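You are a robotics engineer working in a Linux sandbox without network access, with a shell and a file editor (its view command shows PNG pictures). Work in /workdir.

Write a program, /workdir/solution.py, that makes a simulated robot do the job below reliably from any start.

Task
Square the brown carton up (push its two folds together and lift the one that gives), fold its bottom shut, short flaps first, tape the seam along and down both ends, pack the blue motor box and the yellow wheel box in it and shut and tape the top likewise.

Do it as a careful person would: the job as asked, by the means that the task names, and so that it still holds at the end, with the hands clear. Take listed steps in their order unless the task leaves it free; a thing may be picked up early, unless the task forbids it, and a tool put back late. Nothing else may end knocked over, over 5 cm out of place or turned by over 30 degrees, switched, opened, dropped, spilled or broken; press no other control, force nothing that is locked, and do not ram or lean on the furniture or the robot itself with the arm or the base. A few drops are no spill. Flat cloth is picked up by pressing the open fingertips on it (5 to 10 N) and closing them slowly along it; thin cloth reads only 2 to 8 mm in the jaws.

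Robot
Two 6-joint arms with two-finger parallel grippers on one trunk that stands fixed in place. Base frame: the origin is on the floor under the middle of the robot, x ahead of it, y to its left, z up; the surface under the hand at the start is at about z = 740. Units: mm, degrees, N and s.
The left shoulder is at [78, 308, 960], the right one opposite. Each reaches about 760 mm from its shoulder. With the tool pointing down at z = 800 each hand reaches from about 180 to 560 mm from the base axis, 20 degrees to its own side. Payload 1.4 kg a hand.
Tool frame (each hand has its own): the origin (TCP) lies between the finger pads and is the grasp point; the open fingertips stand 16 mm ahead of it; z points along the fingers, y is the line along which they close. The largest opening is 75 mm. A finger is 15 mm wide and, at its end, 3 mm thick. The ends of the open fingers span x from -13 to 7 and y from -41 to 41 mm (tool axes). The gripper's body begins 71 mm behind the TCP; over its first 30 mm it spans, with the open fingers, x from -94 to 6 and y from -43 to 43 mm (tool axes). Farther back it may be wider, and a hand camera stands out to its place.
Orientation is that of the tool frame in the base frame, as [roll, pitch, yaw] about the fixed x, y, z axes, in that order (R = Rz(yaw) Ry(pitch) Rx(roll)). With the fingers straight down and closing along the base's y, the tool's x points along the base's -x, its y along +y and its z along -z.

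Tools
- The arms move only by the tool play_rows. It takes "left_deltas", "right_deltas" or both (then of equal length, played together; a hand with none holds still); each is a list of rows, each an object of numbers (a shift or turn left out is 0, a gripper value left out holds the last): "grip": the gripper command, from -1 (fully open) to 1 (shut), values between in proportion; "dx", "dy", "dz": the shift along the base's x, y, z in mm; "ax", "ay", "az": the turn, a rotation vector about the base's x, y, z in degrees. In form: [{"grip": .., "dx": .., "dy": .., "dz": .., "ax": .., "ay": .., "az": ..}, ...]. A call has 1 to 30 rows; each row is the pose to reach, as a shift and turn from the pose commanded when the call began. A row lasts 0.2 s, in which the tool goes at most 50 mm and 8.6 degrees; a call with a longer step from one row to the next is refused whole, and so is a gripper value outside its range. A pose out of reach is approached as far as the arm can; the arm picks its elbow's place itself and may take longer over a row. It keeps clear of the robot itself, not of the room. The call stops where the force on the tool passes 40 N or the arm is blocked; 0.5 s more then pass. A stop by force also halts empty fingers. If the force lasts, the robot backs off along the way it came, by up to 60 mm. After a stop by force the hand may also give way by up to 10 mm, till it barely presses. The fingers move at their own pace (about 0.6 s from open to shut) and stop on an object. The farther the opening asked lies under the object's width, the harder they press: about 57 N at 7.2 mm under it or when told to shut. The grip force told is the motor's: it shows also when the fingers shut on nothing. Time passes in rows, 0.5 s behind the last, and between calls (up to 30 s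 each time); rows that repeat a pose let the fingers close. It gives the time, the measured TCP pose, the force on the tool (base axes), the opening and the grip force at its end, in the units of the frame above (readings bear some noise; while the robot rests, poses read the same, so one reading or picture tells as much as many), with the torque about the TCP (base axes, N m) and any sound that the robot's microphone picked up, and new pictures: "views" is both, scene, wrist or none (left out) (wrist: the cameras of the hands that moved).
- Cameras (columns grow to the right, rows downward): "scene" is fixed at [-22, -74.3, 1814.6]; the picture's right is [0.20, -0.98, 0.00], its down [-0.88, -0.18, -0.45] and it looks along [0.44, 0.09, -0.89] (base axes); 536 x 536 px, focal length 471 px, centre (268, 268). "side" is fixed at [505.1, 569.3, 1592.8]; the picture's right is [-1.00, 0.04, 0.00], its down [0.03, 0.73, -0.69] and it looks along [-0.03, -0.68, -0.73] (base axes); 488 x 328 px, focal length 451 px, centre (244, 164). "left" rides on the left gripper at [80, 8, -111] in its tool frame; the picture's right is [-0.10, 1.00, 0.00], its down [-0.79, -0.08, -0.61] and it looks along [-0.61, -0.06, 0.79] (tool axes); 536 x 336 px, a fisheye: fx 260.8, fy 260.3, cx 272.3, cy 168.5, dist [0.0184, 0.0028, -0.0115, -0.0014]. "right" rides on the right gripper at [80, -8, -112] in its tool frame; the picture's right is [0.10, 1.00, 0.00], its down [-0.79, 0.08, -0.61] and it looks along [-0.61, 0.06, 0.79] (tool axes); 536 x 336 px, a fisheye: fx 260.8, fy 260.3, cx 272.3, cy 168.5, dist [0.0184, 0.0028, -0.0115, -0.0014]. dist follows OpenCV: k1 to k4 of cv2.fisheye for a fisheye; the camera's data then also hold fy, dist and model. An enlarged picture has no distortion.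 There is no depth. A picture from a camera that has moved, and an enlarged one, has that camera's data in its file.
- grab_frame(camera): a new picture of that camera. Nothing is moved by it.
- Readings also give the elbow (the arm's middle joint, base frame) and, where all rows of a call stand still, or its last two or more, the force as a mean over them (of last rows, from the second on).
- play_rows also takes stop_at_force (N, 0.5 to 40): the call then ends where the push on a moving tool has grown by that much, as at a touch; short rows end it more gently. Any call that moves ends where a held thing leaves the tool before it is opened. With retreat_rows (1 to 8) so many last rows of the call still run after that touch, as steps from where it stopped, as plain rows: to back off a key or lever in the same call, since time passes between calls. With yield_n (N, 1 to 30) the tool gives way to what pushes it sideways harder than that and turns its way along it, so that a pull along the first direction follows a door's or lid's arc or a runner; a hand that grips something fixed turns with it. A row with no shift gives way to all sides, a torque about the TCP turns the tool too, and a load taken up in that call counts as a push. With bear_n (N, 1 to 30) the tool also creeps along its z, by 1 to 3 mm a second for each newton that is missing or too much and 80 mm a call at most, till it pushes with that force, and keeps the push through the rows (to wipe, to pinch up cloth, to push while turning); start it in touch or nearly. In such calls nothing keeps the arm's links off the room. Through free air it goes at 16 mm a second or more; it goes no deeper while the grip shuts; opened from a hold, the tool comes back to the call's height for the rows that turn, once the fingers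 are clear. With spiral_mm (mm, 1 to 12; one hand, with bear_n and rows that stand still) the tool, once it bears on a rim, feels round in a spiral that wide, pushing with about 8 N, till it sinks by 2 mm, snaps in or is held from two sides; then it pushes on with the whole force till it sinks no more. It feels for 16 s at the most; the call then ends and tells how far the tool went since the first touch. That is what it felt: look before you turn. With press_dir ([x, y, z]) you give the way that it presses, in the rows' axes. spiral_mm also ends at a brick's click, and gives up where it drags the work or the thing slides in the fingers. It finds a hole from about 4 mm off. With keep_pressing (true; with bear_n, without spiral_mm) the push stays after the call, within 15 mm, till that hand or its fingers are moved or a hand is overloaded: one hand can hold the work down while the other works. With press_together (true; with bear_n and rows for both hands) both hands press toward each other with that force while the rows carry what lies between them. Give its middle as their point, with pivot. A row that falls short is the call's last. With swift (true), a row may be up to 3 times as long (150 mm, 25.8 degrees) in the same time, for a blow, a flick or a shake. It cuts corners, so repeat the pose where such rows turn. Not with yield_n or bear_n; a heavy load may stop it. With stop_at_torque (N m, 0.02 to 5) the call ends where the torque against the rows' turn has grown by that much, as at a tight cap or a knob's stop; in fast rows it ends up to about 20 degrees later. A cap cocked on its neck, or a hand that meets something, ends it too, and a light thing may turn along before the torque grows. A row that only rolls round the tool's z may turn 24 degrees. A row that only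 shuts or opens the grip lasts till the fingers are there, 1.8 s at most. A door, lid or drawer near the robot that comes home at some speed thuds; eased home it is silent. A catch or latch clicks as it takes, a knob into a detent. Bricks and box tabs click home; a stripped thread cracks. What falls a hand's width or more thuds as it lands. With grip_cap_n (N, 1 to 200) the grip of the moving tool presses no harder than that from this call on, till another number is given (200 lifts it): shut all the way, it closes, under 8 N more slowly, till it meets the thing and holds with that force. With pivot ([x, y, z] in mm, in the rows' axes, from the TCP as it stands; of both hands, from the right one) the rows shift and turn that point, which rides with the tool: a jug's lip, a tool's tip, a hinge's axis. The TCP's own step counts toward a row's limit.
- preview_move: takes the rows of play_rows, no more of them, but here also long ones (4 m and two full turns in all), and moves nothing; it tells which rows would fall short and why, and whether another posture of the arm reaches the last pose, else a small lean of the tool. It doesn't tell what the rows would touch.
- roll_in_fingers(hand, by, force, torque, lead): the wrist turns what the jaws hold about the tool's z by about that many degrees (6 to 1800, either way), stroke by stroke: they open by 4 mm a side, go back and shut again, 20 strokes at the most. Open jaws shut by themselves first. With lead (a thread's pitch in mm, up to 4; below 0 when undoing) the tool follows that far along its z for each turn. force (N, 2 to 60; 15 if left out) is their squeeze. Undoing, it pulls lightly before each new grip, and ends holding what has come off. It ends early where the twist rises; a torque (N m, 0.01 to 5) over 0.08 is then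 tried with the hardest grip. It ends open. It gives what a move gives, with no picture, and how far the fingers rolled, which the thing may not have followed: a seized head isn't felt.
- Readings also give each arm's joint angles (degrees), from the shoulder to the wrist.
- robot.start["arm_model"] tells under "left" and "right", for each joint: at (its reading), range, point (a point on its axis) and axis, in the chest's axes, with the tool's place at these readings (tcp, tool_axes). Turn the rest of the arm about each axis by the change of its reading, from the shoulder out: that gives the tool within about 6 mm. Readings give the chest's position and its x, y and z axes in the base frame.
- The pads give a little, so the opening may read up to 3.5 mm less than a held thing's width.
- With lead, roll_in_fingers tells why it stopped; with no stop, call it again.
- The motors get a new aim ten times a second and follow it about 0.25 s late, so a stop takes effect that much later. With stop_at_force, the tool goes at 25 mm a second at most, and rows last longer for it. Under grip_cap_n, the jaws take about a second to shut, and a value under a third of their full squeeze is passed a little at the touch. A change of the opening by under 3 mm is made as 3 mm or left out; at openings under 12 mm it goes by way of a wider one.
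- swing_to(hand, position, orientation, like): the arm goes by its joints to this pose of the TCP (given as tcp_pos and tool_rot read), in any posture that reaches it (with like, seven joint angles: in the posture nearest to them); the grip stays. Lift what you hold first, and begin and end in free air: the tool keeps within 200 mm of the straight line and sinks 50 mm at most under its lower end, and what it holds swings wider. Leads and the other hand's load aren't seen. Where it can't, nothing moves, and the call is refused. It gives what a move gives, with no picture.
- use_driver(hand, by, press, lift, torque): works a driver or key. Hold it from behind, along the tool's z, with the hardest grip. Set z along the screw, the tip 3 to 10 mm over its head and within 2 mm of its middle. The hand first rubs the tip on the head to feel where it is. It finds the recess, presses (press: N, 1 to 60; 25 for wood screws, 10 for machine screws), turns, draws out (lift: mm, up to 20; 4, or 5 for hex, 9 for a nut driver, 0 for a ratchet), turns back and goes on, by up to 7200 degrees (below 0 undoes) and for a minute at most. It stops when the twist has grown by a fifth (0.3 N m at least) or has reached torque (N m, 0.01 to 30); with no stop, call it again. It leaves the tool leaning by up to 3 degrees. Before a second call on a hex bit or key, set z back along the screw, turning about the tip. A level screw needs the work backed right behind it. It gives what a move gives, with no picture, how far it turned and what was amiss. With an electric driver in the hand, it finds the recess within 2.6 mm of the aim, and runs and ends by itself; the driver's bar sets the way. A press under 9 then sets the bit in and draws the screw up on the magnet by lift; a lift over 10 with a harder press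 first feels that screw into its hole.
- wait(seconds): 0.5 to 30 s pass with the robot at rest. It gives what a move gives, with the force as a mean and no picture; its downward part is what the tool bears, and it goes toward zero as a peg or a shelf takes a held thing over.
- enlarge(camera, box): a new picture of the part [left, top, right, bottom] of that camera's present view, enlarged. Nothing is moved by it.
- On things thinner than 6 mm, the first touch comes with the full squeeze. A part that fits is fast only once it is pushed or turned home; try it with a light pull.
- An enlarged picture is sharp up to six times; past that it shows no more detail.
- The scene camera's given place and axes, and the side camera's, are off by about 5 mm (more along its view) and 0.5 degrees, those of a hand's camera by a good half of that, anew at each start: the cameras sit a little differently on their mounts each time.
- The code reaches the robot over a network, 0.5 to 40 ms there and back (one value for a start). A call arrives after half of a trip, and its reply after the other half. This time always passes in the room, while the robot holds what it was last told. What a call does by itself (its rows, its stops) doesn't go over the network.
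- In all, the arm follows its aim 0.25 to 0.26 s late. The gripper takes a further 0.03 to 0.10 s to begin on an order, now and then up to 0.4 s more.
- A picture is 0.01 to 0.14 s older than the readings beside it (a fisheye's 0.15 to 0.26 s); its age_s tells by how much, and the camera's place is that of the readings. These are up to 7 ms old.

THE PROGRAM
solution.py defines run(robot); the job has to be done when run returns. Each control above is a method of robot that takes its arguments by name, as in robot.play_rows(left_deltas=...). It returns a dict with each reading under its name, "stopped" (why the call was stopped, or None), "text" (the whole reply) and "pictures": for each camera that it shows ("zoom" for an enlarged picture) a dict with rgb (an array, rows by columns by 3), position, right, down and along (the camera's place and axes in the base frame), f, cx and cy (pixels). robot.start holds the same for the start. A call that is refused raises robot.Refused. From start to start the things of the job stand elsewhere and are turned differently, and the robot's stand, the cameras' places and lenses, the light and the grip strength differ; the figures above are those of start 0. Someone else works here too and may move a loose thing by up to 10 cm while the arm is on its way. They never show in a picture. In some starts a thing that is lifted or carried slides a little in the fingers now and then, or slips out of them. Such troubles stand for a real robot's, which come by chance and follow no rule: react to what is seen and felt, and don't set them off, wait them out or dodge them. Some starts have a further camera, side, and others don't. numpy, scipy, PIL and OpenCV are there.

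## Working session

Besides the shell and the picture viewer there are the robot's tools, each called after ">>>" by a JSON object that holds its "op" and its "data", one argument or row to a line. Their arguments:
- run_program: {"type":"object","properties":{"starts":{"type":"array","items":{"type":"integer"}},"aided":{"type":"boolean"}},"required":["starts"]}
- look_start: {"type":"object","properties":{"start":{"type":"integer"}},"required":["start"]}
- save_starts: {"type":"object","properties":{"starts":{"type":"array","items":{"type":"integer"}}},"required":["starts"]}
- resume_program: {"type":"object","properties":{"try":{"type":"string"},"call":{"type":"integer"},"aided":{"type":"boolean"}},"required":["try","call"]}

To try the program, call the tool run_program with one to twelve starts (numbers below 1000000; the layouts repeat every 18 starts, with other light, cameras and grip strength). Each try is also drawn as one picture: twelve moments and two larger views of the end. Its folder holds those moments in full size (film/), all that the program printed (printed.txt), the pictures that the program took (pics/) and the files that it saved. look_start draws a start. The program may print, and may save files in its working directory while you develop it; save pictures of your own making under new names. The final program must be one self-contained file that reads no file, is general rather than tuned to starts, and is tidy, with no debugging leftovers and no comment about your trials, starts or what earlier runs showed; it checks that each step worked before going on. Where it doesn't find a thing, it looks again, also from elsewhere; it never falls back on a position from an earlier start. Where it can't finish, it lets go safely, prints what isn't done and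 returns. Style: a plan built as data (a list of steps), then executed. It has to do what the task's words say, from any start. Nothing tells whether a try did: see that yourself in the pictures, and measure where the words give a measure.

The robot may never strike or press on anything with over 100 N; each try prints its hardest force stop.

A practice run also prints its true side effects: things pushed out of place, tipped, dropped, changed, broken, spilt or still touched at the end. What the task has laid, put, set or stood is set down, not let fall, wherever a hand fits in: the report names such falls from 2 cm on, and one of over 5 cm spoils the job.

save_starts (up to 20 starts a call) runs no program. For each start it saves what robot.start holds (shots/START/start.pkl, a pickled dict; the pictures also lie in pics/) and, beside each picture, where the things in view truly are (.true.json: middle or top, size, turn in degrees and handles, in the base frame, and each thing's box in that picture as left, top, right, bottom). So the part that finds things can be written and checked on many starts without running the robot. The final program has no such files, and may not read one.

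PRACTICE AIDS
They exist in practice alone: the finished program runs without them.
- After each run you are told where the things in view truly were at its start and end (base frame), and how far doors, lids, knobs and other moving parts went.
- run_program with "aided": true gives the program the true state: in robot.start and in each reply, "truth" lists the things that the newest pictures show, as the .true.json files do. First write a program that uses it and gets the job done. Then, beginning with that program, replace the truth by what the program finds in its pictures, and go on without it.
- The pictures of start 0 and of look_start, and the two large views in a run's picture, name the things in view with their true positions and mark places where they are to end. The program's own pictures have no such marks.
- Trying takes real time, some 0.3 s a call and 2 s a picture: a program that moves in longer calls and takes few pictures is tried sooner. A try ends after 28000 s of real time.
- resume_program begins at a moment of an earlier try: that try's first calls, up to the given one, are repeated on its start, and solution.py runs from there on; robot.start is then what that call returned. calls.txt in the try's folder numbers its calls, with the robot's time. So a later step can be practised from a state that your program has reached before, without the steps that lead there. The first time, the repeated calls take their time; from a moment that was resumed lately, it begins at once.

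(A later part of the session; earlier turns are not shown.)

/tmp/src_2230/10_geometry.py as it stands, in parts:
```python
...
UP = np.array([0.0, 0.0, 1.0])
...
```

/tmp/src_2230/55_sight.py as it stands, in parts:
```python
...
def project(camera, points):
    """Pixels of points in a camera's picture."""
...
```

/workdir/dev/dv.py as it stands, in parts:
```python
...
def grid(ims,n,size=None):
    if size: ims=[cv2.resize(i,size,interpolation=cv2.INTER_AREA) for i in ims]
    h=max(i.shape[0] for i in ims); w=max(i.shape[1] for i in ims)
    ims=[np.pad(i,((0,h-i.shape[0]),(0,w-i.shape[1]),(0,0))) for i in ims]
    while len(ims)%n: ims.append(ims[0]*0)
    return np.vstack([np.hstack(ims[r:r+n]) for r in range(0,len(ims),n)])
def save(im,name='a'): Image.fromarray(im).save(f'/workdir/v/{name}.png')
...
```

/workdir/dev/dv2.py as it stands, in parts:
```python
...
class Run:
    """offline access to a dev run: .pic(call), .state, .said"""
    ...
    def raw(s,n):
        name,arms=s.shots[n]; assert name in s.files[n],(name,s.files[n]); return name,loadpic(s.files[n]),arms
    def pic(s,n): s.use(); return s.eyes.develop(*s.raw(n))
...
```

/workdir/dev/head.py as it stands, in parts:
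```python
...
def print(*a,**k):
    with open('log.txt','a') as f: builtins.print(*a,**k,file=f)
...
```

```bash
cd /workdir; cat > /tmp/a.py <<'E'
exec(open('/workdir/dev/dv2.py').read())
R=Run('067_start35')
ims=[R.raw(n)[1]['rgb'] for n in (349,353,605,609)]
save(grid(ims,2))
print([ (n,R.shots[n][0]) for n in R.shots if 295<n<345])
E
python3 /tmp/a.py; grep -n "def save" -A6 dev/dv.py; grep -n "def grid" -A8 dev/dv.py
```

```text
[(299, 'right'), (302, 'right'), (305, 'right'), (312, 'right'), (330, 'right'), (337, 'right'), (339, 'scene'), (340, 'left'), (341, 'right'), (344, 'scene')]
23:def save(im,name='a'): Image.fromarray(im).save(f'/workdir/v/{name}.png')
24-def label(im,t): cv2.putText(im,str(t),(5,18),0,0.6,(255,255,0),2); return im
25-def topview(p,z,x0=-200,x1=1000,y0=-800,y1=800,s=3.0):
26-    X,Y=np.meshgrid(np.arange(x1,x0,-s),np.arange(y1,y0,-s),indexing='ij')
27-    im=sample(p,np.stack([X,Y,X*0+z],-1)).copy()
28-    for x in range(int(np.ceil(x0/100))*100,x1+1,100):
29-        for y in range(int(np.ceil(y0/100))*100,y1+1,100):
17:def grid(ims,n,size=None):
18-    if size: ims=[cv2.resize(i,size,interpolation=cv2.INTER_AREA) for i in ims]
19-    h=max(i.shape[0] for i in ims); w=max(i.shape[1] for i in ims)
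20-    ims=[np.pad(i,((0,h-i.shape[0]),(0,w-i.shape[1]),(0,0))) for i in ims]
21-    while len(ims)%n: ims.append(ims[0]*0)
22-    return np.vstack([np.hstack(ims[r:r+n]) for r in range(0,len(ims),n)])
23-def save(im,name='a'): Image.fromarray(im).save(f'/workdir/v/{name}.png')
24-def label(im,t): cv2.putText(im,str(t),(5,18),0,0.6,(255,255,0),2); return im
25-def topview(p,z,x0=-200,x1=1000,y0=-800,y1=800,s=3.0):
```

View /workdir/v/a.png

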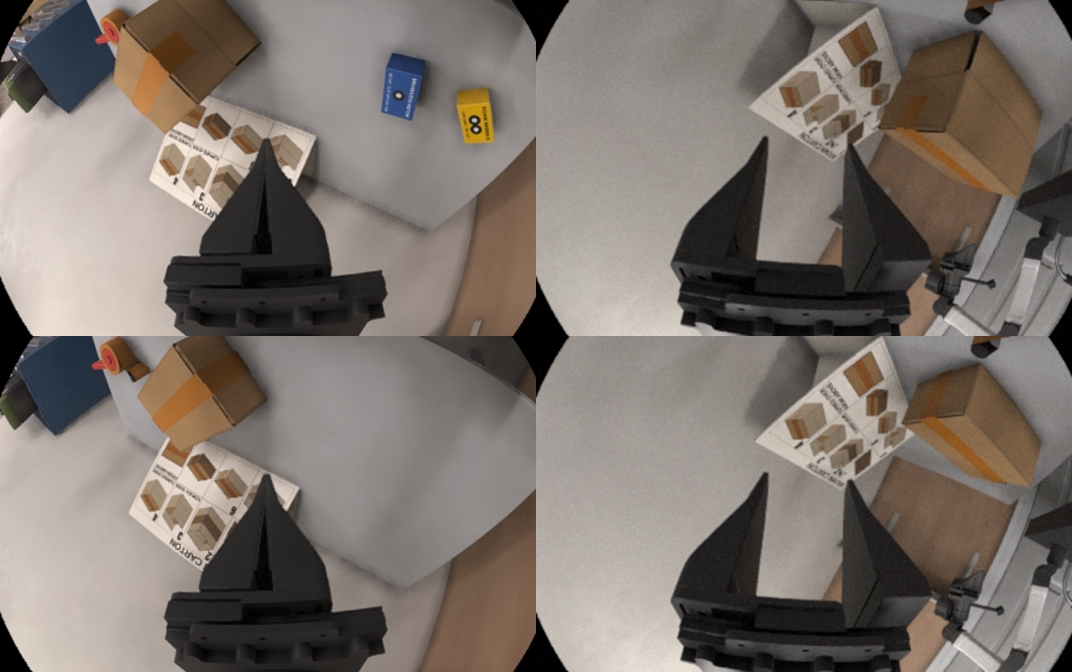

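```bash
cd /workdir; cat > /tmp/a.py <<'E'
exec(open('/workdir/dev/dv2.py').read())
R=Run('067_start35')
d=R.d
ims=[cv2.resize(np.array(Image.open(f'{d}/x{k:02d}.png'))[...,:3],(400,400)) for k in (8,9,15,16)]
def wall(n,end,c):
    p=R.pic(n)
    u,v=np.meshgrid(np.arange(-100,100,0.5),np.arange(40,-160,-0.5))
    P=c.lid+end*124*c.along+u[...,None]*c.across*end+np.minimum(v,0)[...,None]*UP-np.maximum(v,0)[...,None]*end*c.along
    px=project(p.camera,P.reshape(-1,3)).reshape(400,400,2).astype(np.float32)
    return cv2.remap(p.camera['rgb'],px[...,0],px[...,1],cv2.INTER_CUBIC)
cs=[m.thing for n,t,m,tr in R.said if t=='carton' and n in (346,602)]
ims+=[wall(349,1,cs[0]),wall(353,-1,cs[0]),wall(605,1,cs[1]),wall(609,-1,cs[1])]
save(grid(ims,4))
E
python3 /tmp/a.py; sed -n '320,332p;580,592p' runs/067_start35/calls.txt | cut -c1-200; cat src/50_things.py | sed -n '/^class Gun/,$p'
```

```text
320 649.3 s enlarge
321 656.0 s play_rows
322 662.5 s play_rows
323 663.5 s play_rows
324 663.5 s enlarge
325 670.2 s play_rows
326 673.3 s play_rows
327 673.3 s enlarge
328 676.6 s play_rows
329 680.2 s play_rows
330 680.2 s grab_frame
331 687.1 s play_rows
332 688.2 s play_rows
580 1150.4 s enlarge
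581 1157.0 s play_rows
582 1163.5 s play_rows
583 1164.5 s play_rows
584 1164.5 s enlarge
585 1171.2 s play_rows
586 1174.1 s play_rows
587 1174.1 s enlarge
588 1177.4 s play_rows
589 1180.9 s play_rows
590 1180.9 s grab_frame
591 1187.6 s play_rows
592 1189.1 s play_rows
class Gun(namedtuple('Gun', 'centre yaw')):
    """The tape gun, lying on its side. It is known by its red parts, the handle and the roll's hub."""
    paint = 'red'

    def place(self, point):
        return self.centre + UP * GUN_HEIGHT + point @ turn(-UP * self.yaw)

    def parts(self):
        return [self.place(part) for part in GUN_PARTS]

    def bulk(self):
        return [block(self.place(vec(*middle)), self.yaw, *lengths) for middle, lengths in (
            ((36, 8.5, -2), (104, 104, 54)), ((-88, -17, -5), (130, 24, 44)), ((115, -35, 0), (80, 56, 56)))]


class Board(namedtuple('Board', 'centre yaw'), Placed):
    """The leaflet on its stand, given by the middle of its foot."""
    LEAN = 30

    @property
    def normal(self):
        return mix(UP, self.across, self.LEAN - 90)

    def spot(self, right, up):
        return self.at(0, 0, 4) - right[..., None] * self.along + up[..., None] * mix(UP, self.across, self.LEAN)

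    def bulk(self):
        R = axes(mix(UP, self.across, self.LEAN), self.across)
        return [Solid(self.at() + R @ vec(30, 0, 152), R, vec(32, 214, 158)),
                block(self.at(0, 140, 80), self.yaw, 428, 110, 160)]


class Bench(namedtuple('Bench', 'centre yaw board'), Placed):
    """The table, whose long axis points to the left, and what stands round it."""
    LENGTH, DEPTH = 1200.0, 600.0
    # From the table's middle, to the left and back: back wall, left wall, its shelf and brackets, cabinet.
    AROUND = (((-1500, 305, 0), (1500, 500, 2000)), ((630, -1500, 0), (900, 500, 2000)),
              ((515, -320, 1215), (700, 300, 2000)), ((580, -310, 1030), (700, 300, 1215)),
              ((-1200, -600, 0), (-790, 300, 2000)))

    def inset(self, points):
        """How far points lie behind the table's front edge."""
        return dot(points - self.centre, self.across) + self.DEPTH / 2

    def margin(self, points):
        """How far points lie from the nearest edge of the table."""
        return np.minimum(self.DEPTH / 2 - np.abs(dot(points - self.centre, self.across)),
                          self.LENGTH / 2 - np.abs(dot(points - self.centre, self.along)))

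    def bulk(self):
        return self.board.bulk() + [block(self.at(*(vec(*low) + high) / 2) - TABLE * UP, self.yaw, *(vec(*high) - low))
                                    for low, high in self.AROUND]
```

View /workdir/v/a.png

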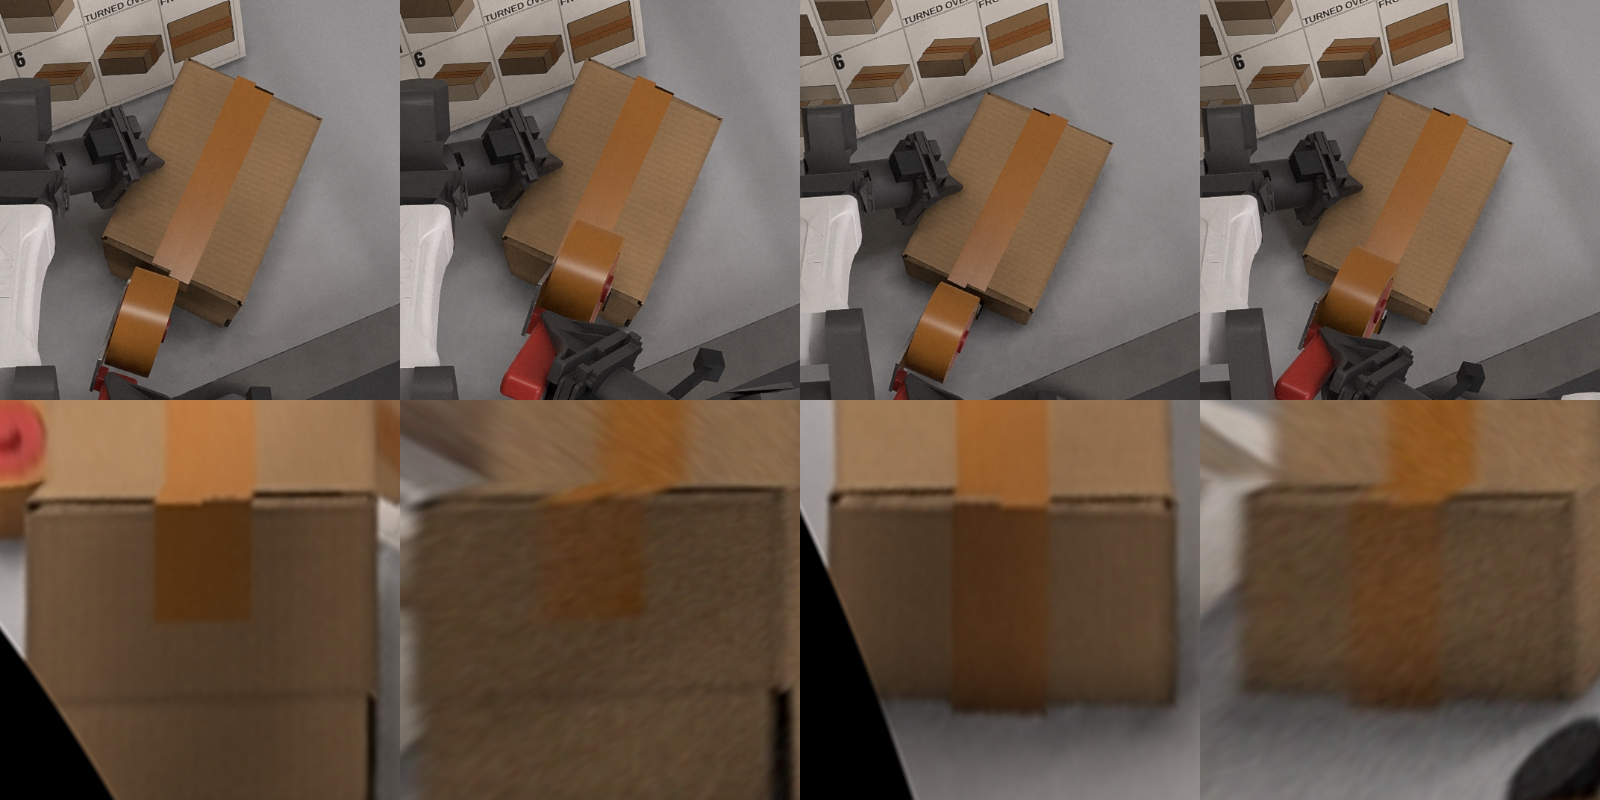

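```bash
cd /workdir; for i in 18 34 24 33 19; do echo "=== $i"; grep " W " runs/067_start$i/log.txt; sed -n '/5 square the carton/,/8 fold the long/p' runs/067_start$i/log.txt | grep -v "^  line\|^    [a-z]\|^ *$\|margins\|^line\|table |\|push |" | sed 's/heard.*//' | cut -c1-170 | head -34; done
```

```text
=== 18
   W [ 480. -100.] 136 -38 O [ 435. -115.] 69 right [ 480. -116.]
[147] 5 square the carton up t=341
  [151] carton [ 444. -116.] 66 [2] seen 0.99 share 0.97 ERR [-1.  1.] 0.6 w -/2 B -/0/0/0 T -/0/-/0 t0
   h 9.2 after 10
   span 379.2
     x1 [456. -95.] 65 w 25/25 B 0/0/0/0 T 0/0/0/0 t0
  [187] over relief 8 |l p[537. 100. 819.] e[ 3.  6. -2.] F[ 4.  2. -0.] w0 |r p[458. -84. 887.] e[-13. -18.  10.] F[ -2. -14.  29.] w75 
  [195] carton [ 445. -110.] 63 [92] seen 0.98 share 0.92 ERR [5. 9.] -0.4 w 93/93 B 0/0/0/0 T -/0/-/0 t0 <<<
[195] 6 stand it with its bottom up t=420
Could not stand it with its bottom up: the hands cannot reach there.
TROUBLE in 6 : the hands cannot reach there
  [195] now |l p[ 276.  282. 1050.] e[1. 0. 1.] F[1. 0. 1.] w0 |r p[ 260. -393. 1017.] e[-0. -0. -1.] F[ 1. -1.  1.] w75 
     x2 [ 442. -115.] 64 w 93/93 B 0/0/0/0 T -/0/-/0 t0
  [200] tape gun [ 181. -505.] 337  seen 0.15 share 0.99 ERR [ 2. -3.] 4.4 <<<
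  [204] seek tape gun [ 192. -538.] 37  seen 0.49 share 0.95 ERR [ 13. -36.] 64.5 <<<
  [208] seek tape gun [ 185. -489.] 312  seen 0.56 share 0.92 ERR [ 6. 13.] -20.7 <<<
  [212] seek tape gun [ 179. -503.] 334  seen 0.96 share 0.92 ERR [ 0. -1.] 1.6
  [214] blue motor box [ 423. -575.] 139  seen 0.82 share 0.89 ERR [3. 1.] -2.9
  [216] yellow wheel box [ 102. -733.] -44  seen 0.00 share 0.00 ERR [-72.  -6.] 30.9 <<<
  [220] seek yellow wheel box [ 176. -733.] 45  seen 0.00 share 0.00 ERR [ 2. -6.] -59.5 <<<
  [224] seek yellow wheel box [ 157. -721.] 192  seen 0.12 share 0.92 ERR [-17.   6.] 87.2 <<<
  [228] seek yellow wheel box [ 157. -721.] 192  seen 0.12 share 0.92 ERR [-17.   6.] 87.2 <<<
  [232] seek yellow wheel box [ 157. -721.] 192  seen 0.12 share 0.92 ERR [-17.   6.] 87.2 <<<
  [236] seek yellow wheel box [ 157. -721.] 192  seen 0.12 share 0.92 ERR [-17.   6.] 87.2 <<<
   vision trouble the yellow wheel box is nowhere to be seen
Could not stand it with its bottom up: the hands cannot reach there.
TROUBLE in 6 : the hands cannot reach there
  [236] now |l p[ 277.  282. 1051.] e[1. 0. 1.] F[ 0. -0. -0.] w0 |r p[ 260. -393. 1018.] e[-0. -0.  0.] F[-2.  3. -2.] w75 
     x3 [ 442. -115.] 64 w 93/93 B 0/0/0/0 T -/0/-/0 t0
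  [242] tape gun [ 185. -530.] 376  seen 0.17 share 0.99 ERR [  6. -28.] 43.5 <<<
  [246] seek tape gun [ 194. -539.] 41  seen 0.45 share 0.95 ERR [ 15. -37.] 67.8 <<<
  [250] seek tape gun [ 181. -497.] 325  seen 0.55 share 0.92 ERR [2. 5.] -7.9 <<<
  [254] seek tape gun [ 192. -482.] 296  seen 0.76 share 0.89 ERR [13. 20.] -36.6 <<<
  [256] blue motor box [ 424. -575.] 139  seen 0.82 share 0.89 ERR [3. 1.] -3.1
  [258] yellow wheel box [ 102. -758.] -44  seen 0.00 share 0.00 ERR [-72. -31.] 30.9 <<<
=== 34
   W [492. -88.] 138 -38 O [492. -58.] 75 right [ 476. -112.]
[155] 5 square the carton up t=335
  [159] carton [496. -57.] 74 [2] seen 0.99 share 0.97 ERR [2. 4.] 0.2 w -/2 B 0/0/0/0 T -/-/-/0 t0
   h 9.6 after 9
   span 387.8
     x1 [499. -47.] 73 w 24/24 B 0/0/0/0 T 0/0/0/0 t0
  [194] over relief 8 |l p[560. 172. 817.] e[ 4.  8. -4.] F[-5.  2. -1.] w0 |r p[505. -29. 889.] e[ -8. -18.  12.] F[ -4. -13.  24.] w75 
  [202] carton [495. -62.] 74 [92] seen 0.98 share 0.90 ERR [3. 4.] 1.0 w 93/93 B 0/0/-/0 T -/0/-/- t0
[202] 6 stand it with its bottom up t=411
  [216] hanging |l p[499.  87. 954.] e[ 5.  8. -9.] F[ 5.  7. -1.] w0 |r p[ 423. -182.  958.] e[ 0. -2. -3.] F[-2. -5. -2.] w0 
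     x2 [454. -35.] 73 w 78/78 B 0/0/0/0 T 0/0/0/0 t30
  [225] carton [452. -75.] 105 [92] seen 0.99 share 0.89 ERR [ 3. -1.] -0.3 w 81/81 B 0/0/1/0 T 0/0/-/0 t0
Could not stand it with its bottom up: the carton did not swing round.
TROUBLE in 6 : the carton did not swing round
  [225] now |l p[ 280.  280. 1041.] e[-1. -0. -1.] F[ 2.  0. -0.] w0 |r p[ 281. -394. 1020.] e[ 1.  0. -1.] F[0. 1. 0.] w0 
     x3 [449. -76.] 104 w 81/81 B 0/0/1/0 T 0/0/-/0 t0
  [231] tape gun [ 255. -451.] 343  seen 0.69 share 0.90 ERR [1. 2.] -0.0
  [235] seek tape gun [ 256. -452.] 342  seen 0.70 share 0.90 ERR [2. 1.] -1.0
  [239] seek tape gun [ 255. -453.] 343  seen 0.91 share 0.90 ERR [1. 0.] 0.5
  [241] blue motor box [ 225. -699.] 109  seen 0.10 share 0.99 ERR [ 2. -0.] -2.8
  [245] seek blue motor box [ 228. -696.] 117  seen 0.10 share 0.99 ERR [5. 3.] 5.3 <<<
  [249] seek blue motor box [ 224. -702.] 110  seen 0.68 share 0.95 ERR [ 1. -3.] -1.7
  [253] seek blue motor box [ 224. -702.] 110  seen 0.68 share 0.95 ERR [ 1. -3.] -1.7
  [257] seek blue motor box [ 225. -700.] 110  seen 0.92 share 0.93 ERR [ 2. -1.] -1.6
  [259] yellow wheel box [ -26. -621.] -87  seen 0.00 share 0.00 ERR [-101.  -51.] -0.9 <<<
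  [263] seek yellow wheel box [  73. -572.] 46  seen 0.00 share 0.00 ERR [-2. -2.] -47.7 <<<
  [267] seek yellow wheel box [  69. -575.] 92  seen 0.90 share 0.88 ERR [-5. -6.] -1.5
  [271] carton [452. -75.] 105 [92] seen 0.99 share 0.89 ERR [ 3. -2.] -0.0 w 81/81 B 0/0/1/0 T 0/0/-/0 t0
Could not stand it with its bottom up: the hands cannot reach there.
TROUBLE in 6 : the hands cannot reach there
  [271] now |l p[ 281.  280. 1042.] e[ 0. -1. -0.] F[-0. -1.  0.] w0 |r p[ 280. -395. 1021.] e[-1. -1. -0.] F[-0. -0.  0.] w0 
     x4 [449. -76.] 104 w 81/81 B 0/0/1/0 T 0/0/-/0 t0
  [276] tape gun [ 256. -450.] 343  seen 0.69 share 0.90 ERR [2. 3.] 0.1
  [280] seek tape gun [ 255. -452.] 342  seen 0.70 share 0.90 ERR [1. 1.] -1.0
  [284] seek tape gun [ 254. -452.] 344  seen 0.91 share 0.89 ERR [0. 0.] 0.7
=== 24
   W [ 504. -136.] 136 -38 O [ 474. -166.] 69 right [ 496. -160.]
[131] 5 square the carton up t=296
  [135] carton [ 481. -173.] 65 [2] seen 0.99 share 0.95 ERR [-2.  2.] 0.4 w -/2 B -/0/0/0 T -/-/-/0 t0
   h 9.8 after 10
   span 376.0
     x1 [ 484. -164.] 63 w 25/25 B 0/0/0/0 T 0/0/0/0 t0
  [171] over relief 7 |l p[576.  42. 817.] e[ 4.  6. -4.] F[-5.  3. -1.] w0 |r p[ 474. -134.  891.] e[-32. -13.  17.] F[ -5. -10.  29.] w75 
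  [179] carton [ 482. -190.] 65 [104] seen 0.99 share 0.90 ERR [-4. -9.] -1.1 w -/93 B 0/0/0/0 T -/0/-/0 t0 <<<
[179] 6 stand it with its bottom up t=376
  [186] still [ 486. -193.] 66 [104] seen 0.99 share 0.89 ERR [  1. -12.] -0.4 <<<
  [193] hanging |l p[514. -34. 960.] e[ 4.  2. -5.] F[ 1.  2. -2.] w0 |r p[ 399. -280.  957.] e[-1. -1. -4.] F[ 1. -4. -2.] w0 
     x2 [ 379. -110.] 68 w 74/74 B 0/0/0/0 T 0/0/0/0 t88
  [202] carton [ 497. -146.] 86 ['bottom', 0, 0] seen 0.99 share 0.80 ERR [  1. -11.] 6.0 w 73/73 B 0/0/0/0 T 0/0/1/- t90 <<<
[202] 7 fold the short bottom flaps t=425
   couple_strokes
  [209] still [ 491. -145.] 79 ['bottom', 0, 0] seen 0.96 share 0.83 ERR [ -5. -11.] -1.3 <<<
  [219] carton [ 497. -145.] 85 ['bottom', 0, 0] seen 0.99 share 0.80 ERR [  1. -11.] 4.5 w 73/73 B 0/0/0/0 T 0/0/1/- t90 <<<
  [229] carton [ 498. -144.] 85 ['bottom', 0, 0] seen 0.99 share 0.80 ERR [ 2. -9.] 4.8 w 73/73 B 0/0/0/0 T 0/0/1/- t90 <<<
   couple_strokes
  [236] still [ 490. -145.] 79 ['bottom', 0, 0] seen 0.96 share 0.83 ERR [ -6. -10.] -1.2 <<<
  [246] carton [ 498. -143.] 85 ['bottom', 0, 0] seen 0.99 share 0.80 ERR [ 2. -9.] 4.9 w 73/73 B 0/0/0/0 T 0/0/1/- t90 <<<
  [256] carton [ 497. -146.] 85 ['bottom', 0, 0] seen 0.99 share 0.80 ERR [  1. -11.] 5.3 w 73/73 B 0/0/0/0 T 0/0/1/- t90 <<<
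   couple_strokes
  [263] still [ 490. -144.] 79 ['bottom', 0, 0] seen 0.96 share 0.83 ERR [ -6. -10.] -1.3 <<<
  [273] carton [ 497. -144.] 84 ['bottom', 0, 0] seen 0.99 share 0.80 ERR [ 1. -9.] 4.0 w 73/73 B 0/0/0/0 T 0/0/1/- t90 <<<
  [283] carton [ 498. -145.] 85 ['bottom', 0, 0] seen 0.99 share 0.80 ERR [  2. -10.] 5.5 w 73/73 B 0/0/0/0 T 0/0/1/- t90 <<<
   couple_strokes
  [290] still [ 490. -147.] 79 ['bottom', 0, 0] seen 0.96 share 0.83 ERR [ -6. -12.] -1.0 <<<
  [300] carton [ 496. -146.] 85 ['bottom', 0, 0] seen 0.99 share 0.80 ERR [  0. -11.] 5.1 w 73/73 B 0/0/0/0 T 0/0/1/- t90 <<<
  [310] carton [ 499. -145.] 85 ['bottom', 0, 0] seen 0.99 share 0.80 ERR [  3. -10.] 5.3 w 73/73 B 0/0/0/0 T 0/0/1/- t90 <<<
   couple_strokes
  [317] still [ 490. -146.] 79 ['bottom', 0, 0] seen 0.96 share 0.83 ERR [ -6. -11.] -1.1 <<<
  [327] carton [ 497. -146.] 85 ['bottom', 0, 0] seen 0.99 share 0.80 ERR [  1. -12.] 5.5 w 73/73 B 0/0/0/0 T 0/0/1/- t90 <<<
  [337] carton [ 498. -147.] 86 ['bottom', 0, 0] seen 0.99 share 0.81 ERR [  2. -12.] 5.7 w 73/73 B 0/0/0/0 T 0/0/1/- t90 <<<
   couple_strokes
=== 33
   W [468. -52.] 132 -38 O [438. -37.] 77 right [452. -68.]
[148] 5 square the carton up t=322
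  [152] carton [446. -41.] 74 [2] seen 0.98 share 0.96 ERR [-1.  4.] 0.8 w 2/2 B 0/0/0/0 T -/-/-/0 t0
   h 9.8 after 10
   span 313.1
     x1 [445. -59.] 75 w 2/2 B 0/0/0/0 T 0/0/0/0 t0
  [188] over relief 0 |l p[509. 179. 822.] e[1. 1. 0.] F[-2. -1.  1.] w0 |r p[464.  11. 868.] e[-1. -0.  1.] F[-3. -1. -1.] w75 
  [196] carton [445. -50.] 77 [2] seen 0.98 share 0.96 ERR [-0.  4.] 0.5 w 2/2 B 0/0/0/0 T -/0/-/0 t0
  [200] carton [446. -51.] 77 [2] seen 0.98 share 0.96 ERR [1. 3.] 0.4 w 2/2 B 0/0/0/0 T -/0/-/0 t0
   h 10.8 after 10
   span 296.3
     x2 [440. -73.] 76 w 2/2 B 0/0/0/0 T 0/0/0/0 t1
  [236] over relief 0 |l p[500. 171. 821.] e[ 0.  0. -0.] F[-1. -0.  1.] w0 |r p[459.   3. 870.] e[-1. -1.  2.] F[-4. -2. -0.] w75 
  [244] carton [441. -65.] 78 [2] seen 0.98 share 0.96 ERR [1. 4.] 0.7 w -/2 B 0/0/0/0 T -/0/-/0 t0
  [248] carton [440. -64.] 78 [2] seen 0.99 share 0.96 ERR [-1.  4.] 0.6 w -/2 B 0/0/0/0 T -/0/-/0 t0
  [261] slide |l p[362.  39. 760.] e[ 1. -0.  0.] F[-3.  2.  1.] w0 |r p[ 451. -183.  766.] e[-0.  1.  2.] F[-0. -0.  3.] w0 
  [262] slide |l p[361.  39. 758.] e[ 0. -0.  2.] F[-2.  1.  2.] w0 |r p[ 452. -184.  766.] e[-1. -0.  3.] F[-2.  1.  7.] w0 
  [263] slide |l p[361.  70. 757.] e[ 1. -9.  3.] F[ 2. -5.  7.] w0 |r p[ 444. -156.  766.] e[-3. -8.  4.] F[ 1. -4.  6.] w0 
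  [264] slide |l p[361.  69. 757.] e[ 1. -8.  4.] F[-2. -0.  8.] w0 |r p[ 444. -156.  765.] e[-5. -8.  4.] F[-4. -4.  7.] w0 
  [265] slide |l p[361.  69. 757.] e[-0. -6.  4.] F[-3.  0.  8.] w0 |r p[ 445. -156.  766.] e[-7. -7.  5.] F[-3. -3.  6.] w0 
  [273] carton [437. -40.] 76 [2] seen 0.99 share 0.96 ERR [-0.  6.] 0.0 w 2/2 B 0/0/0/0 T -/-/-/0 t0
   h 8.2 after 10
   span 381.8
     x3 [444. -27.] 73 w 26/26 B 0/0/0/0 T 0/0/0/0 t0
  [309] over relief 9 |l p[495. 190. 817.] e[ 3.  8. -5.] F[-5.  3. -1.] w0 |r p[442.  -8. 886.] e[-11. -22.  12.] F[ -1. -14.  28.] w75 
  [317] carton [436. -40.] 73 [92] seen 0.98 share 0.91 ERR [1. 5.] -0.5 w 93/93 B 0/0/0/0 T 0/0/-/0 t0
[317] 6 stand it with its bottom up t=586
  [331] hanging |l p[441. 106. 952.] e[ 2.  2. -4.] F[ 1.  4. -2.] w0 |r p[ 362. -159.  961.] e[-1. -2. -2.] F[-4. -5.  0.] w0 
     x4 [347.  -2.] 74 w 79/79 B 0/0/0/0 T 0/0/0/0 t59
  [340] carton [500. -71.] 105 ['bottom', 0, 0] seen 0.99 share 0.82 ERR [  6. -13.] 5.4 w 76/76 B 0/0/0/0 T 0/0/1/- t90 <<<
[340] 7 fold the short bottom flaps t=632
   shove_strokes
  [346] still [501. -69.] 105 ['bottom', 0, 0] seen 0.96 share 0.84 ERR [  6. -10.] 5.4 <<<
  [356] carton [505. -58.] 106 ['bottom', 0, 0] seen 0.99 share 0.82 ERR [  5. -12.] 3.8 w 76/76 B 0/0/0/- T 0/0/1/- t90 <<<
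   couple_strokes
=== 19
   W [ 504. -136.] 136 -38 O [ 429. -226.] 62 right [ 496. -160.]
[128] 5 square the carton up t=283
  [132] carton [ 443. -224.] 59 [2] seen 0.99 share 0.96 ERR [-4.  1.] 1.1 w 2/- B 0/0/0/0 T 0/-/0/0 t0
   h 10.3 after 9
   span 381.2
     x1 [ 456. -210.] 59 w 23/23 B 0/0/0/0 T 0/0/0/0 t0
  [167] over relief 7 |l p[559. -21. 818.] e[ 4.  5. -3.] F[-4.  6. -1.] w0 |r p[ 455. -196.  887.] e[-17. -14.  11.] F[ -2. -13.  30.] w75 
  [175] carton [ 435. -240.] 57 [104] seen 0.99 share 0.90 ERR [-4. -8.] -1.9 w 93/93 B 0/0/0/0 T 0/0/0/0 t0 <<<
[175] 6 stand it with its bottom up t=363
  [182] still [ 431. -251.] 61 [104] seen 0.99 share 0.89 ERR [ -8. -18.] 1.7 <<<
  [192] carton [ 435. -240.] 57 [104] seen 0.99 share 0.90 ERR [-3. -7.] -2.1 w 93/93 B 0/0/0/0 T 0/0/0/0 t0 <<<
  [198] hanging |l p[490. -87. 957.] e[ 2.  4. -3.] F[ 2.  3. -2.] w0 |r p[ 343. -319.  954.] e[-0. -1. -5.] F[-1. -4. -2.] w0 
     x2 [ 349. -145.] 59 w 80/80 B 0/0/0/0 T 0/0/0/0 t90
  [208] carton [ 497. -147.] 82 ['bottom', 0, 0] seen 0.98 share 0.85 ERR [  0. -11.] 5.1 w 78/78 B 0/0/0/0 T 0/0/0/- t90 <<<
[208] 7 fold the short bottom flaps t=432
   couple_strokes
  [215] still [ 492. -143.] 76 ['bottom', 0, 0] seen 0.92 share 0.86 ERR [-4. -7.] -1.3 <<<
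  [225] carton [ 497. -146.] 81 ['bottom', 0, 0] seen 0.98 share 0.85 ERR [  1. -10.] 4.2 w 78/78 B 0/0/0/0 T 0/0/0/- t90 <<<
  [235] carton [ 496. -147.] 82 ['bottom', 0, 0] seen 0.98 share 0.85 ERR [ -0. -11.] 4.6 w 78/78 B 0/0/0/0 T 0/0/0/- t90 <<<
   couple_strokes
  [252] carton [ 496. -145.] 81 ['bottom', 0, 0] seen 0.98 share 0.85 ERR [-0. -9.] 4.1 w 78/78 B 0/0/0/0 T 0/0/0/- t90 <<<
  [262] carton [ 496. -147.] 81 ['bottom', 0, 0] seen 0.98 share 0.85 ERR [  0. -11.] 4.3 w 78/78 B 0/0/0/0 T 0/0/0/- t90 <<<
   couple_strokes
  [269] still [ 492. -143.] 76 ['bottom', 0, 0] seen 0.92 share 0.86 ERR [-5. -7.] -1.2 <<<
  [279] carton [ 496. -143.] 81 ['bottom', 0, 0] seen 0.98 share 0.85 ERR [-1. -8.] 3.9 w 78/78 B 0/0/0/0 T 0/0/0/- t90
  [289] carton [ 496. -146.] 81 ['bottom', 0, 0] seen 0.98 share 0.85 ERR [ -0. -10.] 3.9 w 78/78 B 0/0/0/0 T 0/0/0/- t90 <<<
   couple_strokes
  [296] still [ 491. -142.] 76 ['bottom', 0, 0] seen 0.92 share 0.87 ERR [-5. -6.] -1.1 <<<
  [306] carton [ 496. -147.] 83 ['bottom', 0, 0] seen 0.98 share 0.85 ERR [  0. -11.] 5.6 w 78/78 B 0/0/0/0 T 0/0/0/- t90 <<<
  [316] carton [ 497. -147.] 82 ['bottom', 0, 0] seen 0.98 share 0.85 ERR [  1. -11.] 5.0 w 78/78 B 0/0/0/0 T 0/0/0/- t90 <<<
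   couple_strokes
  [323] still [ 491. -143.] 76 ['bottom', 0, 0] seen 0.92 share 0.86 ERR [-5. -7.] -0.9 <<<
  [333] carton [ 498. -146.] 82 ['bottom', 0, 0] seen 0.98 share 0.85 ERR [  1. -10.] 5.2 w 78/78 B 0/0/0/0 T 0/0/0/- t90 <<<
  [343] carton [ 498. -146.] 81 ['bottom', 0, 0] seen 0.98 share 0.85 ERR [  2. -10.] 4.4 w 78/78 B 0/0/0/0 T 0/0/0/- t90 <<<
   couple_strokes
```

```bash
cd /workdir; for i in 19 21 22 23 24 25 27 31 33 34 35; do echo -n "$i: "; sed -n '/6 stand it/,/7 fold the short/p' runs/067_start$i/log.txt | grep -A2 -m1 "hanging" | sed 's/heard.*//; s/B 0.*t\([0-9]*\)/t\1/; s/seen.*ERR/ERR/; s/.bottom., 0, 0//; s/  */ /g' | tr '\n' ' ' ; echo;  sed -n '/7 fold the short b/,/8 fold the long b/p' runs/067_start$i/log.txt | grep "carton \[" | tail -1 | sed 's/.*ERR/     after short ERR/'; done; sed -n '1,/^class Gun/p' src/50_things.py; grep -n "TIP =" src/*
```

```text
19:  [198] hanging |l p[490. -87. 957.] e[ 2. 4. -3.] F[ 2. 3. -2.] w0 |r p[ 343. -319. 954.] e[-0. -1. -5.] F[-1. -4. -2.] w0   x2 [ 349. -145.] 59 w 80/80 t90  [208] carton [ 497. -147.] 82 [] ERR [ 0. -11.] 5.1 w 78/78 t90 <<< 
     after short ERR [ 2. -2.] 0.5 w 87/87 B 84/91/0/-1 T 0/0/1/- t90
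21:  [188] hanging |l p[306. 245. 953.] e[-2. 1. -5.] F[ 0. 6. -2.] w0 |r p[310. -32. 956.] e[-1. -3. -4.] F[ 1. -5. -3.] w0   x2 [253. 109.] 92 w 89/89 t59  [198] carton [400. -98.] 80 [] ERR [5. 2.] 0.2 w 82/82 t90 
     after short ERR [4. 0.] 0.3 w 88/88 B 92/93/1/-1 T 0/0/0/- t90
22:  [274] hanging |l p[295. 183. 956.] e[ 2. 2. -9.] F[ 0. 4. -1.] w0 |r p[275. -91. 959.] e[-1. -1. -2.] F[-1. -3. -2.] w0   x4 [179. 57.] 84 w 92/92 t93  [284] carton [ 324. -106.] 71 [] ERR [-1. 4.] -1.7 w 95/95 t90 
     after short ERR [-2.  2.] 0.2 w 90/90 B 94/91/0/0 T 1/0/0/1 t90
23:  [297] hanging |l p[444. 105. 955.] e[ 2. 1. -1.] F[ 4. 6. -2.] w0 |r p[ 364. -158. 961.] e[-0. -1. -2.] F[-1. -4. -2.] w0   x3 [341. 2.] 73 w 84/84 t68  [306] carton [446. -53.] 84 [] ERR [ 4. -1.] -0.7 w 81/81 t90 
     after short ERR [3. 1.] 0.2 w 88/88 B 88/97/0/-1 T 1/0/0/- t90
24:  [193] hanging |l p[514. -34. 960.] e[ 4. 2. -5.] F[ 1. 2. -2.] w0 |r p[ 399. -280. 957.] e[-1. -1. -4.] F[ 1. -4. -2.] w0   x2 [ 379. -110.] 68 w 74/74 t88  [202] carton [ 497. -146.] 86 [] ERR [ 1. -11.] 6.0 w 73/73 t90 <<< 
     after short ERR [  2. -11.] 5.0 w 73/73 B 0/0/0/0 T 0/0/1/- t90 <<<
25:  [176] hanging |l p[406. 218. 955.] e[ 0. 5. -8.] F[ 1. 7. -1.] w0 |r p[418. -61. 958.] e[ 3. -3. -4.] F[ 0. -6. -2.] w0   x2 [355. 80.] 93 w 87/87 t58  [186] carton [535. -63.] 84 [] ERR [ 3. -1.] -0.9 w 85/85 t90 
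     after short ERR [3. 0.] -0.5 w 87/87 B 93/93/0/-1 T 1/0/0/- t90
27:  [176] hanging |l p[371. 240. 959.] e[-1. 3. -6.] F[ 0. 4. -2.] w0 |r p[385. -35. 960.] e[ 0. -2. -4.] F[ 1. -3. -2.] w0   x2 [277. 96.] 93 w 90/90 t91  [186] carton [449. -50.] 84 [] ERR [ 5. -2.] 1.1 w 90/90 t90 
     after short ERR [4. 1.] 0.8 w 89/89 B 94/91/0/0 T 1/0/0/- t90
31:  [177] hanging |l p[326. 220. 958.] e[-1. 4. -6.] F[ 0. 4. -2.] w0 |r p[335. -56. 958.] e[ 2. -1. -3.] F[ 0. -5. -3.] w0   x2 [268. 88.] 95 w 84/84 t68  [187] carton [ 417. -101.] 81 [] ERR [ 2. -1.] 0.4 w 81/81 t90 
     after short ERR [-0. -1.] 0.9 w 87/87 B 99/99/0/-1 T 0/0/0/- t90
33:  [331] hanging |l p[441. 106. 952.] e[ 2. 2. -4.] F[ 1. 4. -2.] w0 |r p[ 362. -159. 961.] e[-1. -2. -2.] F[-4. -5. 0.] w0   x4 [347. -2.] 74 w 79/79 t59  [340] carton [500. -71.] 105 [] ERR [ 6. -13.] 5.4 w 76/76 t90 <<< 
     after short ERR [ 2. -4.] 4.2 w 76/76 B 0/0/0/0 T 0/0/0/- t90 <<<
34:  [216] hanging |l p[499. 87. 954.] e[ 5. 8. -9.] F[ 5. 7. -1.] w0 |r p[ 423. -182. 958.] e[ 0. -2. -3.] F[-2. -5. -2.] w0   x2 [454. -35.] 73 w 78/78 t30  [225] carton [452. -75.] 105 [92] ERR [ 3. -1.] -0.3 w 81/81 t0 
35:  [212] hanging |l p[314. 192. 957.] e[ 1. 3. -7.] F[-1. 3. -2.] w0 |r p[350. -82. 956.] e[-1. -2. -5.] F[ 1. -2. -2.] w0   x3 [234. 50.] 97 w 86/86 t92  [222] carton [446. -53.] 82 [] ERR [4. 0.] -1.1 w 85/85 t90 
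     after short ERR [3. 2.] -0.1 w 87/87 B 98/99/-1/-1 T 1/0/0/- t90
# ------------------------------------------------------------------------------------------- things

HALF_LONG, HALF_WIDE, CARD, FLAP = 120.0, 85.0, 4.0, 86.0     # inside, to the hinges
WALL = 94.0                                                    # between a short wall's two hinges
RIM = {'bottom': TABLE + FLAP + CARD - 1 + WALL, 'top': TABLE + CARD + 1 + WALL}


class Placed:
    """A thing with a centre on the floor plan and a yaw, which is the way of its long axis."""

    @property
    def along(self):
        return heading(self.yaw)

    @property
    def across(self):
        return heading(self.yaw - 90)

    def at(self, along=0.0, across=0.0, height=0.0):
        return self.centre + along * self.along + across * self.across + (TABLE + height) * UP

    def parts(self):
        """The thing's shape as it is seen, as lists of points with convex outlines."""
        return [corners(solid) for solid in self.bulk()]


class Sleeve(namedtuple('Sleeve', 'centre yaw angle'), Placed):
    """The carton lying on a long wall, whose middle is the centre. Its long axis points to the left;
    the short walls stand at an angle, 2 when it is flat and 90 when it is square."""
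    BREADTH = 2 * FLAP + WALL + 2 * CARD
    paint = 'card'

    @staticmethod
    def thickness(along):
        """How high the flat carton is at a place on its long axis."""
        return np.interp(along, (-290, -50, 120), (14, 14, 8))

    def corner(self, end, raised):
        """A crease: end is 1 for the left one and -1 for the right one."""
        return self.at(end * HALF_LONG, 0, CARD) + raised * 2 * HALF_WIDE * mix(-self.along, UP, self.angle)

    def parts(self):
        if self.angle < 5:
            return [corners(block(self.at(-HALF_WIDE, 0, CARD), self.yaw, 2 * (HALF_LONG + HALF_WIDE), self.BREADTH, 8))]
        return [np.array([self.corner(end, raised) + end * CARD * self.along + (2 * raised - 1) * CARD * UP
                          + side * self.BREADTH / 2 * self.across
                          for end in (1, -1) for raised in (0, 1) for side in (1, -1)])]

    def bulk(self):
        lean, height = 2 * HALF_WIDE * cos(self.angle), 2 * HALF_WIDE * sin(self.angle) + 2 * CARD
        return [block(self.at(-lean / 2, 0, height / 2), self.yaw,
                      2 * (HALF_LONG + CARD) + abs(lean), self.BREADTH, height)]


class Carton(namedtuple('Carton', 'centre yaw end short long', defaults=(0.0, 0.0)), Placed):
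    """The squared carton, standing with its bottom or top end up. Its long axis points to the left;
    short and long are the angles of the upper flaps."""
    paint = 'card'

    @property
    def rim(self):
        return RIM[self.end]

    @property
    def lid(self):
        return self.centre + UP * (self.rim + 2 * CARD)

    def hinge(self, kind, side):
        """Middle of an upper flap's hinge, and the level direction in which the flap folds."""
        if kind == 'short':
            return self.centre + side * HALF_LONG * self.along + self.rim * UP, -side * self.along
        return self.centre + side * HALF_WIDE * self.across + (self.rim + CARD) * UP, -side * self.across

    def flap(self, kind, side, angle):
        hinge, inward = self.hinge(kind, side)
        R = axes(mix(UP, inward, angle), mix(UP, inward, angle + 90))
        breadth = 2 * (HALF_WIDE if kind == 'short' else HALF_LONG) - 6
        return Solid(hinge + R @ vec(-CARD / 2, 0, FLAP / 2), R, vec(CARD, breadth, FLAP) / 2)

    def flaps(self):
        return {(kind, side): self.flap(kind, side, getattr(self, kind)) for kind in ('short', 'long') for side in (1, -1)}

    def solids(self):
        walls = []
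        for kind, side in self.flaps():
            hinge, inward = self.hinge(kind, side)
            drop = hinge[2] - TABLE
            walls.append(Solid(hinge - inward * CARD / 2 - UP * drop / 2, axes(UP, inward),
                               vec(CARD / 2, (HALF_WIDE if kind == 'short' else HALF_LONG) + CARD, drop / 2)))
        return walls + list(self.flaps().values())

    def body(self):
        height = self.rim + CARD - TABLE
        return block(self.at(0, 0, height / 2), self.yaw, 2 * (HALF_LONG + CARD), 2 * (HALF_WIDE + CARD), height)

    def parts(self):
        return [corners(solid) for solid in (self.body(), *self.flaps().values())]

    def shaft(self):
        """The open carton as a well with thick sides."""
        height = self.rim + CARD + FLAP - TABLE
        return [block(hinge * FLAT - inward * 50 + UP * (TABLE + height / 2), bearing(inward), 100, 400, height)
                for kind in ('short', 'long') for hinge, inward in (self.hinge(kind, side) for side in (1, -1))]

    def bulk(self):
        height = self.rim + 2 * CARD + FLAP * max(cos(self.long), cos(self.short), 0) - TABLE
        return [block(self.centre + UP * (TABLE + height / 2), self.yaw,
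                      2 * (HALF_LONG + CARD), 2 * (HALF_WIDE + CARD), height)]


class Box(namedtuple('Box', 'centre yaw lengths paint'), Placed):
    def bulk(self):
        return [block(self.at(0, 0, self.lengths[2] / 2), self.yaw, *self.lengths)]


BOXES = {'blue motor box': Box(0 * UP, 0, (85.0, 52.0, 48.0), 'blue'),
         'yellow wheel box': Box(0 * UP, 0, (75.0, 50.0, 40.0), 'yellow')}


class Grip(namedtuple('Grip', 'hand flip pitch offset twist roll', defaults=(0, 0))):
    """A hold across a box's width: the tool is pitched about the jaws' line, shifted along the box,
    and, where nothing else reaches, twisted or rolled a little."""

    @property
    def cost(self):
        return 0.004 * self.pitch ** 2 + 0.02 * self.offset ** 2 + 0.15 * self.twist ** 2 + 0.25 * self.roll ** 2

    def pose(self, box):
        R = turn(UP * (box.yaw + self.flip + self.twist)) @ turn(vec(self.roll, 0, 0)) @ axes(-UP, vec(1, 0, 0))
        depth = np.interp(abs(self.pitch), (45, 63), (10, 4))
        return box.at(self.offset * cos(self.flip), 0, box.lengths[2] - depth), R @ turn(vec(0, self.pitch, 0))

    def load(self, box):
        tcp, R = self.pose(box)
        return np.array([(*((box.at(s, 0, box.lengths[2] / 2) - tcp) @ R), 32) for s in (-20, 20)])


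# The tape gun in its own frame: x from the handle to the head, z along the roll's axle.
GUN_HEIGHT = TABLE + 29
BOSS = TABLE + 69                                              # height of the TCP on the roll's boss
HUB, ROLLER, GUN_MASS = vec(36, 8.5, 0), vec(141.5, -50.5, 0), vec(25, 0, 0)
GUN_WEIGHT, GUN_WIDTH = 4.0, 22.0
GUN_PARTS = [corners(block(vec(-88, -17, -5), 0, 130, 19, 38)),
             HUB + 38 * heading(np.arange(0, 360, 20)) + 24 * UP]
GUN_BALLS = vec((-138, -17, -3, 19), (-105, -17, -3, 19), (-72, -17, -3, 19), (36, 8.5, 0, 56), (90, -25, 0, 34),
                (141.5, -50.5, -18, 12), (141.5, -50.5, 18, 12))


class Hold(namedtuple('Hold', 'place tilt cost')):
    """A hold on the gun's handle. Farther back and more tilted it is less firm, but keeps the hand higher."""

    @property
    def grip(self):
        return vec(self.place, -17, -3)

    @property
    def tool(self):
        return axes(mix(-UP, vec(1, 0, 0), self.tilt), vec(1, 0, 0))

    def in_hand(self, points):
        return (points - self.grip) @ self.tool

    @property
    def load(self):
        return np.column_stack([self.in_hand(GUN_BALLS[:, :3]), GUN_BALLS[:, 3]])

    @property
    def weight(self):
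        return self.in_hand(GUN_MASS), GUN_WEIGHT


HOLDS = Hold(-38, 15, 0), Hold(-60, 22, 20), Hold(-80, 29, 40)


class Gun(namedtuple('Gun', 'centre yaw')):
src/20_arm.py:12:TIP = vec(2, 0, 12)                                        # middle of the shut fingers' end
```

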